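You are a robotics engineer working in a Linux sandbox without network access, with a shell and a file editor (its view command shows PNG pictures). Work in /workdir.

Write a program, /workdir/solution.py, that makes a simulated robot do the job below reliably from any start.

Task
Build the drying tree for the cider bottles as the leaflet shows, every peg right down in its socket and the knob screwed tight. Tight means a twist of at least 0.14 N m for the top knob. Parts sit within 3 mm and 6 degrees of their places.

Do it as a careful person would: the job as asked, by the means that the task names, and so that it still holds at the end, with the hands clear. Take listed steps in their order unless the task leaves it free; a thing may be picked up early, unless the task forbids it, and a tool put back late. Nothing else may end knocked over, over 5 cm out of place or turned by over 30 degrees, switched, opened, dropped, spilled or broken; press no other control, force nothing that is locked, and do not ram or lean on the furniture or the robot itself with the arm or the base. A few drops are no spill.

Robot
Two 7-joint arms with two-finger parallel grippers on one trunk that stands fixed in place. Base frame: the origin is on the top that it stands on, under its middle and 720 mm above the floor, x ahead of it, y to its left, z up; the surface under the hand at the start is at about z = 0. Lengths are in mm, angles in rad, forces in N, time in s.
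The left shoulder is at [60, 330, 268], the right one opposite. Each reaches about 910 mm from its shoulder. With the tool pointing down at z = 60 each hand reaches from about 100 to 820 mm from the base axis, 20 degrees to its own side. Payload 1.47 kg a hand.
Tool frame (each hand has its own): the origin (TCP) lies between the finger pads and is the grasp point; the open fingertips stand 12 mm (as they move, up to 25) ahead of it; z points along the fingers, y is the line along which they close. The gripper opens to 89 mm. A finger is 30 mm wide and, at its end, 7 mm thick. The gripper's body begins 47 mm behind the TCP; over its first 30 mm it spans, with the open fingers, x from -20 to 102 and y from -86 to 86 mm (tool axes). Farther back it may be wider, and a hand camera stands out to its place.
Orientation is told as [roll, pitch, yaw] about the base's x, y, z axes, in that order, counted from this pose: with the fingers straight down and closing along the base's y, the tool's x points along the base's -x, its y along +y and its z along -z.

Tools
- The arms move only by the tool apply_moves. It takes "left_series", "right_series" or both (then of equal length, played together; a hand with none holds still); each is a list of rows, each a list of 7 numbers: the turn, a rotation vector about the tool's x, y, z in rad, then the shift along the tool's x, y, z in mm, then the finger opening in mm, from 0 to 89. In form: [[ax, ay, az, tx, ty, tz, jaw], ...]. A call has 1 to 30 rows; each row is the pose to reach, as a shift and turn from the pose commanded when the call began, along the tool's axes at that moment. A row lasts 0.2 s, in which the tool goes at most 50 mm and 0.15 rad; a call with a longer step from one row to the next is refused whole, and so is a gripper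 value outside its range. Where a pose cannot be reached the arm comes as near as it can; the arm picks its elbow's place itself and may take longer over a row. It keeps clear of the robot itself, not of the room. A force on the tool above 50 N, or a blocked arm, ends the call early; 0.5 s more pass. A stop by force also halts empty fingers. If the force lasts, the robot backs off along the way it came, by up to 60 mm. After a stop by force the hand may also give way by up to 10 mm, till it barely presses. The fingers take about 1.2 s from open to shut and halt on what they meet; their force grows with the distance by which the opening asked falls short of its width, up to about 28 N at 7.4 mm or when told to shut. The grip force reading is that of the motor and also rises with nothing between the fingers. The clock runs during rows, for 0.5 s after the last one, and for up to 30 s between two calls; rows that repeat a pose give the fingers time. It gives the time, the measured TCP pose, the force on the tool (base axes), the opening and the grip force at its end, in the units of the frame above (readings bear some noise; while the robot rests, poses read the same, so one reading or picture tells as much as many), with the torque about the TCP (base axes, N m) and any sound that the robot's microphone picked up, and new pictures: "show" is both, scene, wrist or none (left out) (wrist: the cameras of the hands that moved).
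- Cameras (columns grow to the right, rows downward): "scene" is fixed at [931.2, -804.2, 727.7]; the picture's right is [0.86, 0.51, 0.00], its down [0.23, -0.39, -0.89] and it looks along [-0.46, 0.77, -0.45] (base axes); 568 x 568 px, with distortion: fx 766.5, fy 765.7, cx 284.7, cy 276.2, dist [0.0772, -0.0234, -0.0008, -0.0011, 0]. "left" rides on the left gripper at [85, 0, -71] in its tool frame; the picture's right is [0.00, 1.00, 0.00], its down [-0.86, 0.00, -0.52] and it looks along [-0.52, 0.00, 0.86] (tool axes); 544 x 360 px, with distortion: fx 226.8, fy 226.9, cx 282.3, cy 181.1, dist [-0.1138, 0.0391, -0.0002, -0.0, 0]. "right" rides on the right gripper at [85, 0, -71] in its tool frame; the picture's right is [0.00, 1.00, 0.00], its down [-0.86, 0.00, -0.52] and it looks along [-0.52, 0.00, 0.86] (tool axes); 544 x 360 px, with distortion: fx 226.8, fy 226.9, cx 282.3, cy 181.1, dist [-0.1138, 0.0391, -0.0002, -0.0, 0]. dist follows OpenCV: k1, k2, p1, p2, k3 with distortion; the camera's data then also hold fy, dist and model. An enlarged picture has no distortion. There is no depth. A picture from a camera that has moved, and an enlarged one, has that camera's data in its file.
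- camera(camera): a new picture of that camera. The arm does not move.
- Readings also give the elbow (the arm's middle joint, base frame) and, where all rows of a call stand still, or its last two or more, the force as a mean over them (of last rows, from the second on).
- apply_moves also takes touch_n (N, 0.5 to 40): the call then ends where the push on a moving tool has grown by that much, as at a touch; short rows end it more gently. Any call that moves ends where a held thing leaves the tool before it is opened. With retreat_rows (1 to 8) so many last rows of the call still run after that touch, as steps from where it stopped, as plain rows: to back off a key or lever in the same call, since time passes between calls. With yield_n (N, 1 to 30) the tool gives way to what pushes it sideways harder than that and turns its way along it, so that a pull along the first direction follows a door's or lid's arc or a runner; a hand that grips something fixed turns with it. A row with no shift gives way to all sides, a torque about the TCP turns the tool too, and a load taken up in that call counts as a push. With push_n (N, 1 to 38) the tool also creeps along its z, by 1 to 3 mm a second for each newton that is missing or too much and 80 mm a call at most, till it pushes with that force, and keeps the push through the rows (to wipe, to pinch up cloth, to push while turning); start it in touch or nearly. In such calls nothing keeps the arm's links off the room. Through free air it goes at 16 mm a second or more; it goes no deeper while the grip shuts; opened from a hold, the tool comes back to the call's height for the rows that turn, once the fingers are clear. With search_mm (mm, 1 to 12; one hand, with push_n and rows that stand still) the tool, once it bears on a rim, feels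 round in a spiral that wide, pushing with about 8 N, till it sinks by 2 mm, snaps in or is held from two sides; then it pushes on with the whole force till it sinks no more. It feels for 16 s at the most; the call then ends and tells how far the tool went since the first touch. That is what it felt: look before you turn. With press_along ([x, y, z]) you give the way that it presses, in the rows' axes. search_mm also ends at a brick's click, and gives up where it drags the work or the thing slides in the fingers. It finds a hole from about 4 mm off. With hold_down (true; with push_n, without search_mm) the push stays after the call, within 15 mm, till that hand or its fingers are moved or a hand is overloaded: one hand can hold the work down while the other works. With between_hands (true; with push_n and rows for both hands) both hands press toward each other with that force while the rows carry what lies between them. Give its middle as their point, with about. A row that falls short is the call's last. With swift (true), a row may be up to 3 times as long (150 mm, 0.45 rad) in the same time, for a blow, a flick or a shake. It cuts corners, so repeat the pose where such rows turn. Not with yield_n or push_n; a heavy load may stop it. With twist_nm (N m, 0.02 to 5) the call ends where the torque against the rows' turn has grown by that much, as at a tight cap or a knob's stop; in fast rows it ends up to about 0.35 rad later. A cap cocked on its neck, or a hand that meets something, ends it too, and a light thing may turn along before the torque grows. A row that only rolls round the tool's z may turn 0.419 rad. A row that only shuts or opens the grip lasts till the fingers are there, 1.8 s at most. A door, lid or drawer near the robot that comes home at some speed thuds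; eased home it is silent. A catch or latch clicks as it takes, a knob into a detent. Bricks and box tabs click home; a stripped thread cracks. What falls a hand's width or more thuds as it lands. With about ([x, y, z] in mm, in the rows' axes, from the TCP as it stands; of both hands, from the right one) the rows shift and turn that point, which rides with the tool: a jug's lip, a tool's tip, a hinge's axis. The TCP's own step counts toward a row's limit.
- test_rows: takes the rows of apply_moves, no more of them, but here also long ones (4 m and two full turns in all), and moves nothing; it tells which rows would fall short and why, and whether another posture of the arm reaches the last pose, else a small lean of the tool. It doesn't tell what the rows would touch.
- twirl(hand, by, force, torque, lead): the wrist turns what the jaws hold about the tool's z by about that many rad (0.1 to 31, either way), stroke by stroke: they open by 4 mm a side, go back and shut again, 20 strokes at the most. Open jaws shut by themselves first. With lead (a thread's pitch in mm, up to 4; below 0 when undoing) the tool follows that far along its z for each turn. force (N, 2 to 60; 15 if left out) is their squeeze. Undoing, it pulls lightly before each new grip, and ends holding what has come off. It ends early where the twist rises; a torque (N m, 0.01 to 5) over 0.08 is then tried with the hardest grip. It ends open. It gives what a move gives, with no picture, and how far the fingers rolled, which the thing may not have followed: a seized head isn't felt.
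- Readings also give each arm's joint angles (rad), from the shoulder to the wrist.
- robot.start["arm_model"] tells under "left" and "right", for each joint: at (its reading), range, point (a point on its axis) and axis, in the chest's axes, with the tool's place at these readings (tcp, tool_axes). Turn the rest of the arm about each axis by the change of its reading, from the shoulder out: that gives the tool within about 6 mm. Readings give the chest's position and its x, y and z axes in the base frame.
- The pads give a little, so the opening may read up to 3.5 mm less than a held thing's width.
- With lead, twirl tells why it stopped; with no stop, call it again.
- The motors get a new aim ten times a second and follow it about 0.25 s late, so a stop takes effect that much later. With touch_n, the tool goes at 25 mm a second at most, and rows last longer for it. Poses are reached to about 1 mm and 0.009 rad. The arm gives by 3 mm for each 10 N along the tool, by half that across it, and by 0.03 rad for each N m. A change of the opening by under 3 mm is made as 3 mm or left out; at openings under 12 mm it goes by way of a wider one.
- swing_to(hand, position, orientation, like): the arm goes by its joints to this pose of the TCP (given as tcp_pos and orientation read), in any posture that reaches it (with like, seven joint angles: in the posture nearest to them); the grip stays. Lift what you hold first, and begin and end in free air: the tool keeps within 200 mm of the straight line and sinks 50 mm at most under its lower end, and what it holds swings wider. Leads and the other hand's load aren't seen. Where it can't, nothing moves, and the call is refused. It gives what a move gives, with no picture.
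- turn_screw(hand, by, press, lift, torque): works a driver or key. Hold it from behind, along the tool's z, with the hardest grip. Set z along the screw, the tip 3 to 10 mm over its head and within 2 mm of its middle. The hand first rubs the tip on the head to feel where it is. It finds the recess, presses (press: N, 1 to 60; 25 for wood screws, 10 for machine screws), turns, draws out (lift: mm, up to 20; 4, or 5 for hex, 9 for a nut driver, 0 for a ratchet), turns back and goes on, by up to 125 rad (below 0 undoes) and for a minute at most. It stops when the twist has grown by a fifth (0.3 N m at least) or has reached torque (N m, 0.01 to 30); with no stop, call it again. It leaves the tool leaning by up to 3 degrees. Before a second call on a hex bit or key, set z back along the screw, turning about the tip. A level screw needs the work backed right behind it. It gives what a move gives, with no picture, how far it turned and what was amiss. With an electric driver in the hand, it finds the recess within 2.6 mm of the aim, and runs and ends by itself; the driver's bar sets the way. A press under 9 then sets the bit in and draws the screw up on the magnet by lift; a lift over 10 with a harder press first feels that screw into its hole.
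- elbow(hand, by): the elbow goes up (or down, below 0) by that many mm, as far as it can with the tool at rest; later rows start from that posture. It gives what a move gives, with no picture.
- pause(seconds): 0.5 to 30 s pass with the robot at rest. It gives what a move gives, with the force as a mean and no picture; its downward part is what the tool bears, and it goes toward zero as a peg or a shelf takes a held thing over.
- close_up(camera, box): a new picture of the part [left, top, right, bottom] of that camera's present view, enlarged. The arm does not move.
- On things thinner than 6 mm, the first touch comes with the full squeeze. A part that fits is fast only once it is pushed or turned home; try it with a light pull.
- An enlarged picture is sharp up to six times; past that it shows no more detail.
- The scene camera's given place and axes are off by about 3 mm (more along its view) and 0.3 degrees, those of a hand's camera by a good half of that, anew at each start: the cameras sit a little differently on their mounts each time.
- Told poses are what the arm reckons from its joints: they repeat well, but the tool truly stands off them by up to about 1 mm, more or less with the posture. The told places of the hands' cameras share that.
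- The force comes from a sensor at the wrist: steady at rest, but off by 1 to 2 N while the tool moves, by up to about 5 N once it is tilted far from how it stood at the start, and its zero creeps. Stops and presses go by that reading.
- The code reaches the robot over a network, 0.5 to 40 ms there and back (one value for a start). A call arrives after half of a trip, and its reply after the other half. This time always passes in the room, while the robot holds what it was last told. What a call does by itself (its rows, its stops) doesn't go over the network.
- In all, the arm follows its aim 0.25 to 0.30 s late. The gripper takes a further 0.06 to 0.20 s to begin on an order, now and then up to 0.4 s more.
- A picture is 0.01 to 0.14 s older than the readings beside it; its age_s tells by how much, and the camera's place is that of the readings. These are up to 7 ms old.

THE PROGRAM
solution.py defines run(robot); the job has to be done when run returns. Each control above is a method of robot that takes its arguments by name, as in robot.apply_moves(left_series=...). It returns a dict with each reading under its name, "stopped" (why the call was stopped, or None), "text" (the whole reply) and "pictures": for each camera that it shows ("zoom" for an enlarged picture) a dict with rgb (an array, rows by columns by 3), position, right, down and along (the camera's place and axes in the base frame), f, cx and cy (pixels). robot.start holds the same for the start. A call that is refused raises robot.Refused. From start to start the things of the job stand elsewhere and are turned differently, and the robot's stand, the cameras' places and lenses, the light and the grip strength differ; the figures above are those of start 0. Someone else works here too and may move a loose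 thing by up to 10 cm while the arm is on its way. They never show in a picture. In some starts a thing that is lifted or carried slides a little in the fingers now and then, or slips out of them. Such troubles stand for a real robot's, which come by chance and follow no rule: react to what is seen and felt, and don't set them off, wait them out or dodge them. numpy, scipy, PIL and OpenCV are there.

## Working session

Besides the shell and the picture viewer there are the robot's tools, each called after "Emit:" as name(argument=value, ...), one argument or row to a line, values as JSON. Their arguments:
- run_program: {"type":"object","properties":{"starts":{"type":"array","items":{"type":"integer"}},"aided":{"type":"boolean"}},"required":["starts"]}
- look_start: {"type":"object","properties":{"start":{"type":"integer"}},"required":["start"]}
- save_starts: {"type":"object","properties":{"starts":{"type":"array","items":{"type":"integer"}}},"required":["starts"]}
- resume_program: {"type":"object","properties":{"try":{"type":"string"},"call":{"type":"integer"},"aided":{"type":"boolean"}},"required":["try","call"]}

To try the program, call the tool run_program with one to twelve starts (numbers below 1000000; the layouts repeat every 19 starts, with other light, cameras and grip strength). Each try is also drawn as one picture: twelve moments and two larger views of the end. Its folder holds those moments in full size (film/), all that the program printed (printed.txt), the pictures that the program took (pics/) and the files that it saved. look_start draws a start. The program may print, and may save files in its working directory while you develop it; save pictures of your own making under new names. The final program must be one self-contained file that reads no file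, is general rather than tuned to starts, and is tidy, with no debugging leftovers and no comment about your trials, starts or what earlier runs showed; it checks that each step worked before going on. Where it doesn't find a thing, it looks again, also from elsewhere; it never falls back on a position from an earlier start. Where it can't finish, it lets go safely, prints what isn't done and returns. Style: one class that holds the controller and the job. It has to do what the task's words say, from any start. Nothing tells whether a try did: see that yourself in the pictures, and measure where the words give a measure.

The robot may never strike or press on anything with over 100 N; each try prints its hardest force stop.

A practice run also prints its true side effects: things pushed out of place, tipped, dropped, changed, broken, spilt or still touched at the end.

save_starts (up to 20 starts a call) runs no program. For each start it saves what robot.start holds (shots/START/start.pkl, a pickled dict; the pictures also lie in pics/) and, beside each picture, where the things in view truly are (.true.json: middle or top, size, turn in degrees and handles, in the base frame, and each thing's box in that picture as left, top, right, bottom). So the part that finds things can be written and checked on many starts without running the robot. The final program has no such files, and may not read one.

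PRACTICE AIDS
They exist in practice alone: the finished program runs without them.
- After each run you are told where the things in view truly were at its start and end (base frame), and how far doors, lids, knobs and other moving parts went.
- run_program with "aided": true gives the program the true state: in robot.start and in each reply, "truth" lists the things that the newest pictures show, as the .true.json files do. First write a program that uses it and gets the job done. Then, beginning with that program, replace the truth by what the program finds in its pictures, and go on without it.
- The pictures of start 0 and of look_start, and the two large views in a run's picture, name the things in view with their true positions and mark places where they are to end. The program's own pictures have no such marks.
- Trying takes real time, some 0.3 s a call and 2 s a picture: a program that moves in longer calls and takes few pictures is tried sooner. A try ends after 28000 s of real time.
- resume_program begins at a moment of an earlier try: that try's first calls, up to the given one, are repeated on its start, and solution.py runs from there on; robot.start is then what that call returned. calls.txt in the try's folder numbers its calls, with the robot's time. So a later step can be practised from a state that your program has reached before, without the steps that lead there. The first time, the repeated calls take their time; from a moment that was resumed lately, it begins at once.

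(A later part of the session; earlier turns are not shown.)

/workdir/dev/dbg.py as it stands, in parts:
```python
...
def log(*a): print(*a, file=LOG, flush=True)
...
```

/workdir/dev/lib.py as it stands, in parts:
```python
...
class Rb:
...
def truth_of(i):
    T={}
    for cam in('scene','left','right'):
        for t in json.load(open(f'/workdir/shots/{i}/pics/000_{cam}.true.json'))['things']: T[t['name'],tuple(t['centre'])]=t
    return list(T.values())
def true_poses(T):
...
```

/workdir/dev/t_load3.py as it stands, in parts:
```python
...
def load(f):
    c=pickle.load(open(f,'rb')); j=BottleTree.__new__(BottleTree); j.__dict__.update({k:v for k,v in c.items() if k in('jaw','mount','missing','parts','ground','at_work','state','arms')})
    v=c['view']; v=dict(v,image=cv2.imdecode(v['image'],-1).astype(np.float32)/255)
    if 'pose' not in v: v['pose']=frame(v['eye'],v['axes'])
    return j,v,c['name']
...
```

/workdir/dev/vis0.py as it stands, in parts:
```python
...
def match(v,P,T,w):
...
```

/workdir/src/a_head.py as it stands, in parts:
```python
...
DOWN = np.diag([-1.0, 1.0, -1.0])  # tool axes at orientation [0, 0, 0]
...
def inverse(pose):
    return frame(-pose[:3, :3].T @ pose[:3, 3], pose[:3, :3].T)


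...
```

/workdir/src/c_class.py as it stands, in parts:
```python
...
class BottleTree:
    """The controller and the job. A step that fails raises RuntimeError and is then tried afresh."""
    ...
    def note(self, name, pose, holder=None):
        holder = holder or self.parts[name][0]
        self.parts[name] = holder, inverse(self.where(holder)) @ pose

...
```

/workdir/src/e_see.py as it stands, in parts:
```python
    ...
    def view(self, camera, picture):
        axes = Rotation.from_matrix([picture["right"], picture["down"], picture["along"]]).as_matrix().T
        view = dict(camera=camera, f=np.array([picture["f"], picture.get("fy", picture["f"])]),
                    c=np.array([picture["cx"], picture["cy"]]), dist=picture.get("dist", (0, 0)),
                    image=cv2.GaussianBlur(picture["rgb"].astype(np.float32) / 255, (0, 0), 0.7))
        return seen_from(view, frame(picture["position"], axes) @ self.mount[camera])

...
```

```bash
cd /workdir && cat dev/simlib.py dev/t_plan.py dev/sk.sh dev/build.sh dev/full.py dev/dropy.py
```

```text
exec(open('/workdir/dev/t_plan.py').read().split('for i in map')[0])
def from_state(run,start,n,cls=S):
    j=mk(start%19,cls); j.notes=[]; j.n=j.sw=0; j.__dict__.update(pickle.load(open(f'/workdir/runs/{run}_start{start}/state{n:03d}.pkl','rb'))); return j
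def park(j,h):
    w=j.at_work; j.at_work=h; j.make_way(h,[]); j.at_work=w
exec(open('dev/lib.py').read())
class S(BottleTree):
    notes=None
    def setq(s,h,q):
        T=s.tool_at(h,q)[0]; s.state[h+'_joint angles']=q; s.state[h+'_tcp_pos']=T[:3,3]; s.state[h+'_orientation']=Rotation.from_matrix(T[:3,:3]@DOWN).as_euler('xyz')
    def call(s,c,**a):
        s.n+=1
        if c=='swing_to': s.setq(a['hand'],np.array(a['like'])); s.sw+=1
        if c=='apply_moves':
            h='left' if 'left_series' in a else 'right'; P=s.pose(h); q=s.joints(h)[None]
            r=np.array(a[h+'_series'][-1]); q,ok=s.solve(h,(P@frame(r[3:6],turn(r[:3])))[None],q,15); s.setq(h,q[0])
            s.state[h+'_grip_width']=r[6] if r[6] else s.w; s.state[h+'_grasp_force']=25
        return dict(s.state,stopped=None,text='torque asked')
    def screened(s,v,n): return v
    def zoom(s,*a,**k): return dict(axes=np.eye(3))
    def measure(s,*a,**k): return True
    measure_load=measure_lean=measure
    def sits(s,h,p): return True
    def calibrate(s,hand):
        stops = ((240, 0), (240, 2.1), (135, 3.2), (135, 1.6), (135, 0))
        courses = [[frame(s.where("dish")[:3, 3] + up * Z, turn(Z * (roll + by)) @ DOWN) for up, by in stops] for roll in ROLLS]
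        for pose in courses[s.approach(hand, courses)]: s.move(hand, pose)
    def fetch(s,n,h,t): s.w=GRIPS[kind_of(n)][1]; s.notes.append(f'{h[0].upper()}{n.replace("peg ","")}'+(f'/{t}' if t else '')); BottleTree.fetch(s,n,h,t)
    def push_down(s,h,seat,grip,push):
        s.move(h,seat@grip)
        if push==28 and abs(grip_tilt(grip))>0.1: s.notes.append('p%.1f'%grip_tilt(grip))
        return 1.2 if push==16 else 0
    def travel(s,h,courses,joints,cost):
        try: i=BottleTree.travel(s,h,courses,joints,cost)
        except RuntimeError:
            k=cost.argmin(); o=HANDS[h=='left']; print('travel',s.notes,h,np.sort(cost)[:3],joints[k,0],courses[k][0][:3,3],s.clearance(h,np.vstack([s.joints(h),joints[k]])),s.joints(o),s.postures(h,courses,(s.on(h)+[None])[0],alone=True)[1].min()); raise
        if cost[i]>10: s.notes.append(f'[{cost[i]:.0f}]')
        return i
    def twist_of(s,t): return 0.05
for i in map(int,sys.argv[1:]):
    j=mk(i,S); j.notes=[]; j.n=j.sw=0; P=true_poses(truth_of(i))
    if len(P)<6: P=true_poses(pickle.load(open(f'tmp/truth{i}.pkl','rb')))
    for n,p in P.items(): j.note(n,p); j.ground[n]=p
    j.missing=[]; t0=time.time()
    j.build()
    print(i,'%.0fs'%(time.time()-t0),j.n,j.sw,' '.join(j.notes),flush=True)
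#!/bin/bash
# skeleton of a log: sk.sh RUN [from] [to]
grep -v -E '^  [0-9]+ [0-9.]+ (apply|swing)|^  travel' /workdir/runs/$1/log.txt | cut -c1-${4:-190} | sed -n "${2:-1},${3:-400}p"
#!/bin/bash
# build.sh [dbg]  -> solution.py
cd /workdir
if [ -n "$1" ]; then cat src/{a_head,b_shapes,c_class,c_kin,d_move,e_see,f_job}.py dev/dbg.py dev/$1.py > solution.py
else cat src/{a_head,b_shapes,c_class,c_kin,d_move,e_see,f_job,z_run}.py > solution.py; fi
python -m py_compile solution.py && wc -l solution.py
def run(robot):
    j = D(robot); t0 = time.process_time()
    try: j.build()
    except Halt as e: print('HALT', e)
    print('calls', j.n, 't', j.state['t'], 'cpu %.0f' % (time.process_time() - t0))
class S(D):
    keep = False; pegs = False; todo = ('red', 'green', 'knob')
    def let_fall(s, hand, name, when):
        if s.plan.get(name) != when: return
        del s.plan[name]; log('DROP', name, when, s.where(name)[:3, 3]); s.drops.append(f'{name}@{when}')
        BottleTree.set_jaw(s, hand, 89); BottleTree.set_jaw(s, hand, 0); s.check_load(hand)
    def bring(s, hand, name, base, seats):
        s.let_fall(hand, name, 'lift')
        if s.plan.get(name) == 'way':
            top, goal = s.where(name)[:3, 3], poised(name, s.where(base) @ seats[0])[:3, 3]; at = top + s.rng.uniform(0.2, 0.7) * (goal - top) + 20 * Z
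            try: s.approach(hand, [[upright(at, r) @ inverse(s.parts[name][1])] for r in ROLLS], name)
            except RuntimeError: pass
            s.way_out = None; s.let_fall(hand, name, 'way')
        return D.bring(s, hand, name, base, seats)
    def measure_load(s, view, hand):
        s.let_fall(hand, s.on(hand)[0], 'poised'); return D.measure_load(s, view, hand)
    def put_pegs(s, tier):
        if s.pegs and tier == 'red': D.put_pegs(s, tier)
    def free_sockets(s, tier): return D.free_sockets(s, tier)
    def centre_tiers(s): pass
    def tighten(s, hand): raise Halt('knob on the stud')
def run(robot):
    j = S(robot); j.drops = []; j.rng = np.random.default_rng(int(robot.start['pictures']['scene']['rgb'].sum()))
    j.plan = {n: j.rng.choice(['lift', 'way', 'way', 'poised']) for n in j.todo}; t0 = time.process_time()
    try: j.build()
    except Halt as e: print('HALT', e)
    print(j.drops, 'calls', j.n, 't', j.state['t'], 'cpu %.0f' % (time.process_time() - t0))
```

```bash
cd /workdir && dev/sk.sh 030_start145 1 40; echo; dev/sk.sh 030_start149 1 40; cat runs/030_start145/pics/021_zoom.json; head -30 runs/030_start145/calls.txt | cut -c1-200
```

```text
0 t=0.0 find ('left', 'right')
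  2 measure dish True share 0.96 [369.51  71.57  -1.92] yaw 0.0 moved [-0.49  1.57 -1.92] err [ 0.47  4.58 -1.92] yaw 4.0 tilt 0.1/0
  3 measure green True share 0.93 [639.34 189.78   0.33] yaw 17.7 moved [ 4.34 -5.22  0.33] err [ 0.22  4.67 -0.17] yaw -0.3 tilt 0.2/0
  4 measure knob True share 0.90 [736.21 334.58  -0.31] yaw 2.0 moved [ 6.21 -0.42 -0.31] err [ 2.19  5.57 -0.31] yaw -1.0 tilt 0.1/0
  5 measure rack 0 True share 0.88 [478.58 325.48  -0.33] yaw 22.6 moved [ 3.58  0.48 -0.33] 
  6 measure rack 1 False share 0.33 [950. 255.   0.] yaw -90.0 moved [0. 0. 0.] 
  7 measure rack 1 False share 0.14 [785. 805.   0.] yaw -40.0 moved [0. 0. 0.] 
  9 measure rack 1 False share 0.24 [945. 140.   0.] yaw -80.0 moved [0. 0. 0.] 
  13 measure red True share 0.93 [ 199.05 -242.32    0.49] yaw -3.0 moved [-0.95 -2.32  0.49] err [ 1.69  2.46 -0.01] yaw -0.0 tilt 0.4/0
  16 measure rack 1 True share 0.93 [166.68 -81.8   -0.15] yaw 49.9 moved [ 1.68 -1.8  -0.15] 
16 t=7.0 calibrate left
  20 measure dish True share 0.96 [365.23  70.91  -0.89] yaw 0.0 moved [-4.28 -0.66  1.03] err [-3.81  3.89 -0.89] yaw 4.0 tilt 0.1/0
  22 measure dish True share 0.94 [366.52  63.78  -1.44] yaw -0.0 moved [ 1.29 -7.14 -0.56] err [-2.5  -3.24 -1.44] yaw 4.0 tilt 0.0/0
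  24 measure dish True share 0.96 [370.42  64.66  -1.36] yaw 0.0 moved [3.9  0.88 0.09] err [ 1.4  -2.37 -1.36] yaw 4.0 tilt 0.1/0
  26 measure dish True share 0.95 [364.7   64.72  -1.34] yaw 0.0 moved [-5.73  0.05  0.02] err [-4.33 -2.33 -1.34] yaw 4.0 tilt 0.1/0
  28 measure dish True share 0.95 [364.8   70.31  -1.12] yaw 0.0 moved [0.11 5.6  0.21] err [-4.25  3.28 -1.12] yaw 4.0 tilt 0.1/0
28 FAIL in calibrate: the left camera's views of the dish disagree
28 t=27.9 back_out
29 t=30.5 calibrate left
  32 measure dish True share 0.96 [367.37  71.62  -1.14] yaw 0.0 moved [ 2.57  1.31 -0.01] err [-1.65  4.6  -1.14] yaw 4.0 tilt 0.1/0
  34 measure dish True share 0.95 [364.56  65.08  -1.53] yaw 0.0 moved [-2.81 -6.54 -0.4 ] err [-4.45 -1.94 -1.53] yaw 4.0 tilt 0.0/0
  36 measure dish True share 0.97 [368.58  63.42  -1.65] yaw 0.0 moved [ 4.02 -1.66 -0.12] err [-0.45 -3.6  -1.66] yaw 4.0 tilt 0.1/0
  38 measure dish True share 0.95 [363.98  66.34  -1.01] yaw -0.0 moved [-4.6   2.92  0.65] err [-5.08 -0.69 -1.01] yaw 4.0 tilt 0.1/0
  40 measure dish True share 0.94 [366.6   71.34  -0.98] yaw -0.0 moved [2.62 5.   0.03] err [-2.45  4.31 -0.98] yaw 4.0 tilt 0.1/0
40 FAIL in calibrate: the left camera's views of the dish disagree
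40 t=47.8 back_out
41 t=50.5 calibrate left
  44 measure dish True share 0.97 [369.14  71.42  -1.01] yaw 0.0 moved [ 2.54  0.08 -0.03] err [ 0.12  4.41 -1.01] yaw 4.0 tilt 0.0/0
  46 measure dish True share 0.96 [363.71  67.01  -1.28] yaw 0.0 moved [-5.44 -4.41 -0.28] err [-5.32 -0.01 -1.28] yaw 4.0 tilt 0.1/0
  48 measure dish True share 0.95 [366.61  63.55  -1.48] yaw -0.0 moved [ 2.91 -3.47 -0.2 ] err [-2.41 -3.48 -1.48] yaw 4.0 tilt 0.1/0
  50 measure dish True share 0.97 [363.69  68.58  -1.07] yaw 0.0 moved [-2.93  5.03  0.4 ] err [-5.35  1.52 -1.07] yaw 4.0 tilt 0.1/0
  52 measure dish True share 0.94 [368.82  71.03  -0.88] yaw 0.0 moved [5.14 2.45 0.2 ] err [-0.21  3.99 -0.88] yaw 4.0 tilt 0.1/0
52 FAIL in calibrate: the left camera's views of the dish disagree
52 t=67.6 back_out
53 t=70.2 calibrate left
  56 measure dish True share 0.96 [364.26  69.21  -1.11] yaw 0.0 moved [-4.56 -1.81 -0.24] err [-4.78  2.19 -1.11] yaw 4.0 tilt 0.1/0
  58 measure dish True share 0.93 [368.45  63.81  -1.81] yaw 0.0 moved [ 4.19 -5.4  -0.7 ] err [-0.56 -3.21 -1.81] yaw 4.0 tilt 0.0/0
  60 measure dish True share 0.95 [371.11  66.49  -1.63] yaw 0.0 moved [2.65 2.68 0.18] err [ 2.1  -0.54 -1.63] yaw 4.0 tilt 0.1/0
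  62 measure dish True share 0.95 [366.31  63.54  -1.42] yaw 0.0 moved [-4.8  -2.95  0.21] err [-2.71 -3.47 -1.42] yaw 4.0 tilt 0.0/0
  64 measure dish True share 0.96 [363.82  68.55  -1.03] yaw 0.0 moved [-2.49  5.01  0.39] err [-5.22  1.51 -1.03] yaw 4.0 tilt 0.1/0

0 t=0.0 find ('left', 'right')
  2 measure dish True share 0.94 [385.31  53.82   6.46] yaw 0.0 moved [0.31 3.82 6.46] err [-0.7  -2.1   6.46] yaw 29.0 tilt 0.1/0
  3 measure green True share 0.91 [614.99 212.23   7.08] yaw 5.0 moved [-0.01  2.23  7.08] err [-0.03 -1.73  6.58] yaw 0.0 tilt 0.0/0
  4 measure knob True share 0.83 [741.74 243.55   3.7 ] yaw 5.7 moved [-3.26 -1.45  3.7 ] err [ 3.72 -2.46  3.7 ] yaw -0.3 tilt 0.1/0
  5 measure rack 0 True share 0.91 [518.95 383.39   6.42] yaw 66.7 moved [-6.05 -1.61  6.42] 
  10 measure red True share 0.96 [ 190.5  -200.3     0.13] yaw -9.6 moved [-4.5  -0.3   0.13] err [ 0.64  1.68 -0.37] yaw 0.4 tilt 0.1/0
  13 measure rack 1 True share 0.94 [144.32 -51.04  -2.09] yaw 46.9 moved [-0.68 -1.04 -2.09] 
13 t=6.5 calibrate left
  17 measure dish False share 0.44 [385.31  53.82   6.46] yaw 0.0 moved [0. 0. 0.] err [-0.7  -2.1   6.46] yaw 29.0 tilt 0.1/0
17 FAIL in calibrate: the dish is not where it was
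17 t=12.8 back_out
18 t=13.9 find
  20 measure dish True share 0.95 [385.45  54.     6.31] yaw -0.0 moved [0.45 4.   6.31] err [-0.58 -2.01  6.31] yaw 29.0 tilt 0.1/0
20 t=13.9 calibrate left
  23 measure dish True share 0.95 [386.22  53.92   6.23] yaw -0.0 moved [ 0.78 -0.08 -0.08] err [ 0.2  -2.1   6.23] yaw 29.0 tilt 0.1/0
  25 measure dish True share 0.95 [386.69  56.02   6.34] yaw -0.0 moved [0.46 2.1  0.11] err [0.74 0.02 6.34] yaw 29.0 tilt 0.1/0
  27 measure dish False share 0.26 [386.69  56.02   6.34] yaw -0.0 moved [0. 0. 0.] err [0.74 0.02 6.34] yaw 29.0 tilt 0.1/0
27 FAIL in calibrate: the dish is not where it was
27 t=23.9 back_out
28 t=30.1 find
  30 measure dish True share 0.96 [385.41  54.26   6.38] yaw -0.0 moved [0.41 4.26 6.38] err [-0.62 -1.73  6.38] yaw 29.0 tilt 0.1/0
30 t=30.1 calibrate left
  34 measure dish False share 0.46 [385.41  54.26   6.38] yaw -0.0 moved [0. 0. 0.] err [-0.62 -1.73  6.38] yaw 29.0 tilt 0.1/0
34 FAIL in calibrate: the dish is not where it was
34 t=37.3 back_out
35 t=38.4 find
  37 measure dish True share 0.95 [386.62  54.16   6.08] yaw -0.0 moved [1.62 4.16 6.08] err [ 0.61 -1.87  6.08] yaw 29.0 tilt 0.0/0
37 t=38.4 calibrate left
  40 measure dish True share 0.97 [385.29  54.3    6.06] yaw 0.0 moved [-1.32  0.15 -0.02] err [-0.74 -1.69  6.06] yaw 29.0 tilt 0.1/0
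  42 measure dish False share 0.42 [385.29  54.3    6.06] yaw 0.0 moved [0. 0. 0.] err [-0.74 -1.69  6.06] yaw 29.0 tilt 0.1/0
42 FAIL in calibrate: the dish is not where it was
42 t=46.7 back_out
43 t=51.2 find
  45 measure dish True share 0.97 [385.03  54.24   5.99] yaw 0.0 moved [ 5.03 -0.76  5.99] err [-1.01 -1.76  5.99] yaw 29.0 tilt 0.1/0
45 t=51.2 calibrate left
  48 measure dish False share 0.43 [385.03  54.24   5.99] yaw 0.0 moved [0. 0. 0.] err [-1.01 -1.76  5.99] yaw 29.0 tilt 0.1/0
48 FAIL in calibrate: the dish is not where it was
48 t=55.3 back_out
49 t=56.4 find
  51 measure dish True share 0.93 [387.2   54.5    6.28] yaw 0.0 moved [-2.8   4.5   6.28] err [ 1.21 -1.51  6.28] yaw 29.0 tilt 0.0/0
{"position": [327.4, -2.1, 309.2], "right": [-0.8681, 0.4962, 0.0044], "down": [0.4265, 0.7415, 0.518], "along": [0.2538, 0.4516, -0.8553], "f": 387.5, "cx": 273.4, "cy": 321.7, "age_s": 0.045}1 0.1 s camera
2 0.1 s close_up
3 0.3 s close_up
4 0.8 s close_up
5 1.1 s close_up
6 1.4 s close_up
7 1.6 s close_up
8 1.8 s camera
9 2.0 s close_up
10 2.2 s camera
11 4.6 s swing_to
12 4.6 s camera
13 4.7 s close_up
14 7.0 s swing_to
15 7.0 s camera
16 7.2 s close_up
17 10.1 s swing_to
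18 12.2 s swing_to
19 13.2 s apply_moves
20 13.2 s close_up
21 17.6 s apply_moves
22 17.6 s close_up
23 20.5 s apply_moves
24 20.5 s close_up
25 24.2 s apply_moves
26 24.2 s close_up
27 27.9 s apply_moves
28 27.9 s close_up
29 30.5 s apply_moves
30 32.1 s swing_to
```

```bash
cd /workdir && grep -h '^mount' runs/028*/log.txt runs/029*/log.txt runs/030*/log.txt | head -70
```

```text
mount [0.   0.68 1.81] [ 0.94 -0.9  -0.55]
mount [-1.56  0.1   0.15] [0.37 1.71 1.59]
mount [-1.85 -1.03  0.51] [ 1.16 -0.27  0.44]
mount [0.53 2.9  0.8 ] [-0.54 -1.12 -0.83]
mount [-0.13  0.31  5.82] [0.44 2.56 1.71]
mount [-0.44 -1.06  0.05] [0.09 0.29 0.3 ]
mount [-0.02  0.33 -1.47] [ 1.77 -2.18 -1.47]
mount [ 0.86 -0.32 -2.15] [1.54 2.18 1.  ]
mount [1.79 0.49 2.19] [-0.44  1.89  0.49]
mount [ 0.46 -0.14  0.26] [-0.29  0.72  0.06]
mount [-0.83  0.    4.2 ] [-1.08  0.18  0.33]
mount [0.44 2.93 3.32] [ 0.83 -1.24 -0.94]
mount [ 0.35 -1.33  2.05] [-0.76  2.97  1.62]
mount [0.27 0.38 1.18] [0.7  1.19 0.55]
mount [-0.66  0.81 -2.09] [-0.19  0.87  1.23]
mount [ 1.46 -0.65 -3.16] [-2.47  1.6   0.33]
mount [1.32 2.28 3.7 ] [ 0.68 -2.02 -1.88]
mount [ 2.24 -0.57 -0.74] [-1.98  2.54  0.59]
mount [-0.08 -0.48  2.51] [-1.27  0.2   0.09]
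mount [-1.   -1.67  2.91] [ 1.07 -0.94 -0.14]
mount [ 2.08 -0.94  0.25] [ 0.89  1.1  -0.26]
mount [ 1.48  0.79 -0.61] [2.47 1.75 0.51]
mount [ 0.02 -0.26  2.66] [-3.67 -1.82 -1.15]
mount [-1.4  -0.43 -3.74] [-0.66 -1.58 -0.21]
mount [0.04 0.7  2.79] [-0.59  3.53  2.11]
mount [ 0.2   0.76 -1.27] [-0.35 -1.32 -0.73]
mount [ 1.9  -2.5   0.57] [ 4.19 -1.41 -1.65]
mount [-1.28  2.53 -0.9 ] [2.17 0.55 0.98]
mount [1.04 0.8  0.74] [-0.79  3.8   1.92]
mount [0.33 0.96 0.67] [-2.34 -1.77 -1.05]
mount [ 0.56 -0.76 -0.24] [-1.97 -3.95 -2.65]
mount [ 0.44 -0.35 -0.04] [-1.01  3.9   2.23]
mount [0.59 0.23 1.04] [-1.36  0.95  0.37]
mount [-0.47  0.48  0.55] [-0.78  1.45  0.94]
mount [ 2.25 -0.25  4.07] [-1.33 -1.07 -1.43]
mount [-0.93  2.14 -2.28] [-3.23  0.91  0.82]
mount [-0.5  -0.56  4.03] [0.1  0.2  0.29]
mount [0.5  0.69 0.16] [-3.49  2.22  1.2 ]
mount [ 1.5   1.54 -4.45] [ 1.94 -1.7  -1.64]
mount [-1.25 -0.35  0.35] [0.31 1.39 1.3 ]
mount [-1.   -0.8   1.46] [-1.34 -0.42  0.2 ]
mount [-0.63  0.96 -2.18] [0.34 0.7  0.67]
mount [-0.62 -1.53 -0.85] [-3.4   2.44  1.91]
mount [-0.07  0.24 -1.91] [2.46 0.63 0.49]
mount [-1.13  1.3   0.81] [-0.23  0.5   0.69]
mount [ 0.47  1.67 -3.42] [3.79 1.3  0.65]
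mount [-1.   -0.71  2.55] [-2.22 -0.43  0.13]
mount [0.28 0.98 1.09] [ 0.59 -0.02 -0.1 ]
mount [ 0.22 -0.56  2.46] [2.49 3.02 1.76]
mount [0.64 1.15 0.78] [-0.41  0.23 -0.08]
```

```bash
cd /workdir && exec 2>&1; python - <<'EOF'
exec(open('dev/ed.py').read())
import inspect
print(open('dev/ed.py').read())
EOF
cat > dev/callib.py <<'EOF'
exec(open('/workdir/dev/lib.py').read())
import re
from PIL import Image
def zooms(run):
    calls=[int(l.split()[0]) for l in open(run+'/calls.txt') if 'close_up' in l]
    files=sorted(glob.glob(run+'/pics/*_zoom.json'),key=lambda f:int(os.path.basename(f).split('_')[0]))
    return dict(zip(calls,files))
def picture(f): return dict(json.load(open(f)),rgb=np.array(Image.open(f[:-4]+'png').convert('RGB')))
def calibrations(run):
    "yields hand, dish guess, list of pictures"
    Zs=zooms(run); cur=None; last=None; L=open(run+'/log.txt').read().split('\n')
    for l in L:
        m=re.match(r'\d+ t=\S+ calibrate (\w+)',l)
        if m: cur=(m[1],last,[])
        m=re.match(r'  (\d+) measure dish (\w+) share \S+ \[([^\]]*)\].*err \[([^\]]*)\]',l)
        if m:
            last=np.array(m[3].split(),float); true=last-np.array(m[4].split(),float)
            if cur and int(m[1]) in Zs: cur[2].append(Zs[int(m[1])])
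        if cur and (l.startswith('mount') or 'FAIL in calibrate' in l):
            yield (*cur,true,l); cur=None
def job(run):
    start=int(run.split('start')[1]); r=Rb(); r.start=pickle.load(open(f'/workdir/shots/{start%19}/start.pkl','rb')); j=BottleTree(r)
    P=true_poses(truth_of(start%19))
    if len(P)<6: P=true_poses(pickle.load(open(f'/workdir/tmp/truth{start%19}.pkl','rb')))
    for n,p in P.items(): j.note(n,p)
    return j
def look(j,h,f):
    v=j.view(h,picture(f)); lens,tool=j.lens[h]; T=v['pose']@inverse(j.mount[h])@inverse(lens['pose'])@tool
    j.state[h+'_tcp_pos']=T[:3,3]; j.state[h+'_orientation']=Rotation.from_matrix(T[:3,:3]@DOWN).as_euler('xyz'); return v
EOF
OMP_NUM_THREADS=1 python - <<'EOF'
exec(open('dev/callib.py').read())
n=0
for run in sorted(glob.glob('runs/02[89]_*')+glob.glob('runs/030_*')):
    C=list(calibrations(run)); print(run[5:],[(c[0][0],len(c[2])) for c in C])
EOF
```

```text
def sub(p,a,b,new):
    p='/workdir/src/'+p+'.py'; s=open(p).read(); i=s.index(a); k=s.index(b,i) if b else len(s); open(p,'w').write(s[:i]+new+s[k:])
def rep(p,a,b):
    p='/workdir/'+(p if '/' in p else 'src/'+p)+'.py'; s=open(p).read(); assert s.count(a)==1,(a,s.count(a)); open(p,'w').write(s.replace(a,b))

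028_start100 [('l', 5), ('r', 5)]
028_start101 [('l', 5), ('r', 5)]
028_start102 [('l', 5), ('r', 5)]
028_start103 [('l', 5), ('r', 5)]
028_start104 [('l', 5), ('r', 5)]
028_start105 [('l', 5), ('r', 5)]
028_start109 [('l', 5), ('r', 5)]
028_start110 [('l', 5), ('r', 5)]
029_start119 [('l', 5), ('r', 5)]
029_start120 [('l', 5), ('r', 5)]
029_start121 [('l', 5), ('r', 5)]
029_start122 [('l', 5), ('r', 5)]
029_start123 [('l', 5), ('r', 5)]
029_start124 [('l', 5), ('r', 5)]
029_start128 [('l', 5), ('r', 5)]
029_start129 [('l', 5), ('r', 5)]
030_start133 [('l', 5), ('r', 5)]
030_start134 [('l', 5), ('r', 5)]
030_start135 [('l', 5), ('r', 5)]
030_start136 [('l', 3), ('l', 5), ('l', 3), ('l', 5), ('l', 5), ('l', 5), ('l', 5), ('r', 5)]
030_start137 [('l', 5), ('r', 0)]
030_start144 [('l', 4), ('l', 5), ('r', 5)]
030_start145 [('l', 5), ('l', 5), ('l', 5), ('l', 5), ('l', 5), ('l', 5), ('l', 5), ('l', 5)]
030_start146 [('l', 5), ('r', 5)]
030_start149 [('l', 1), ('l', 3), ('l', 1), ('l', 2), ('l', 1), ('l', 3), ('l', 3), ('l', 3)]
030_start150 [('l', 5), ('r', 5)]
030_start151 [('l', 5), ('r', 5)]
```

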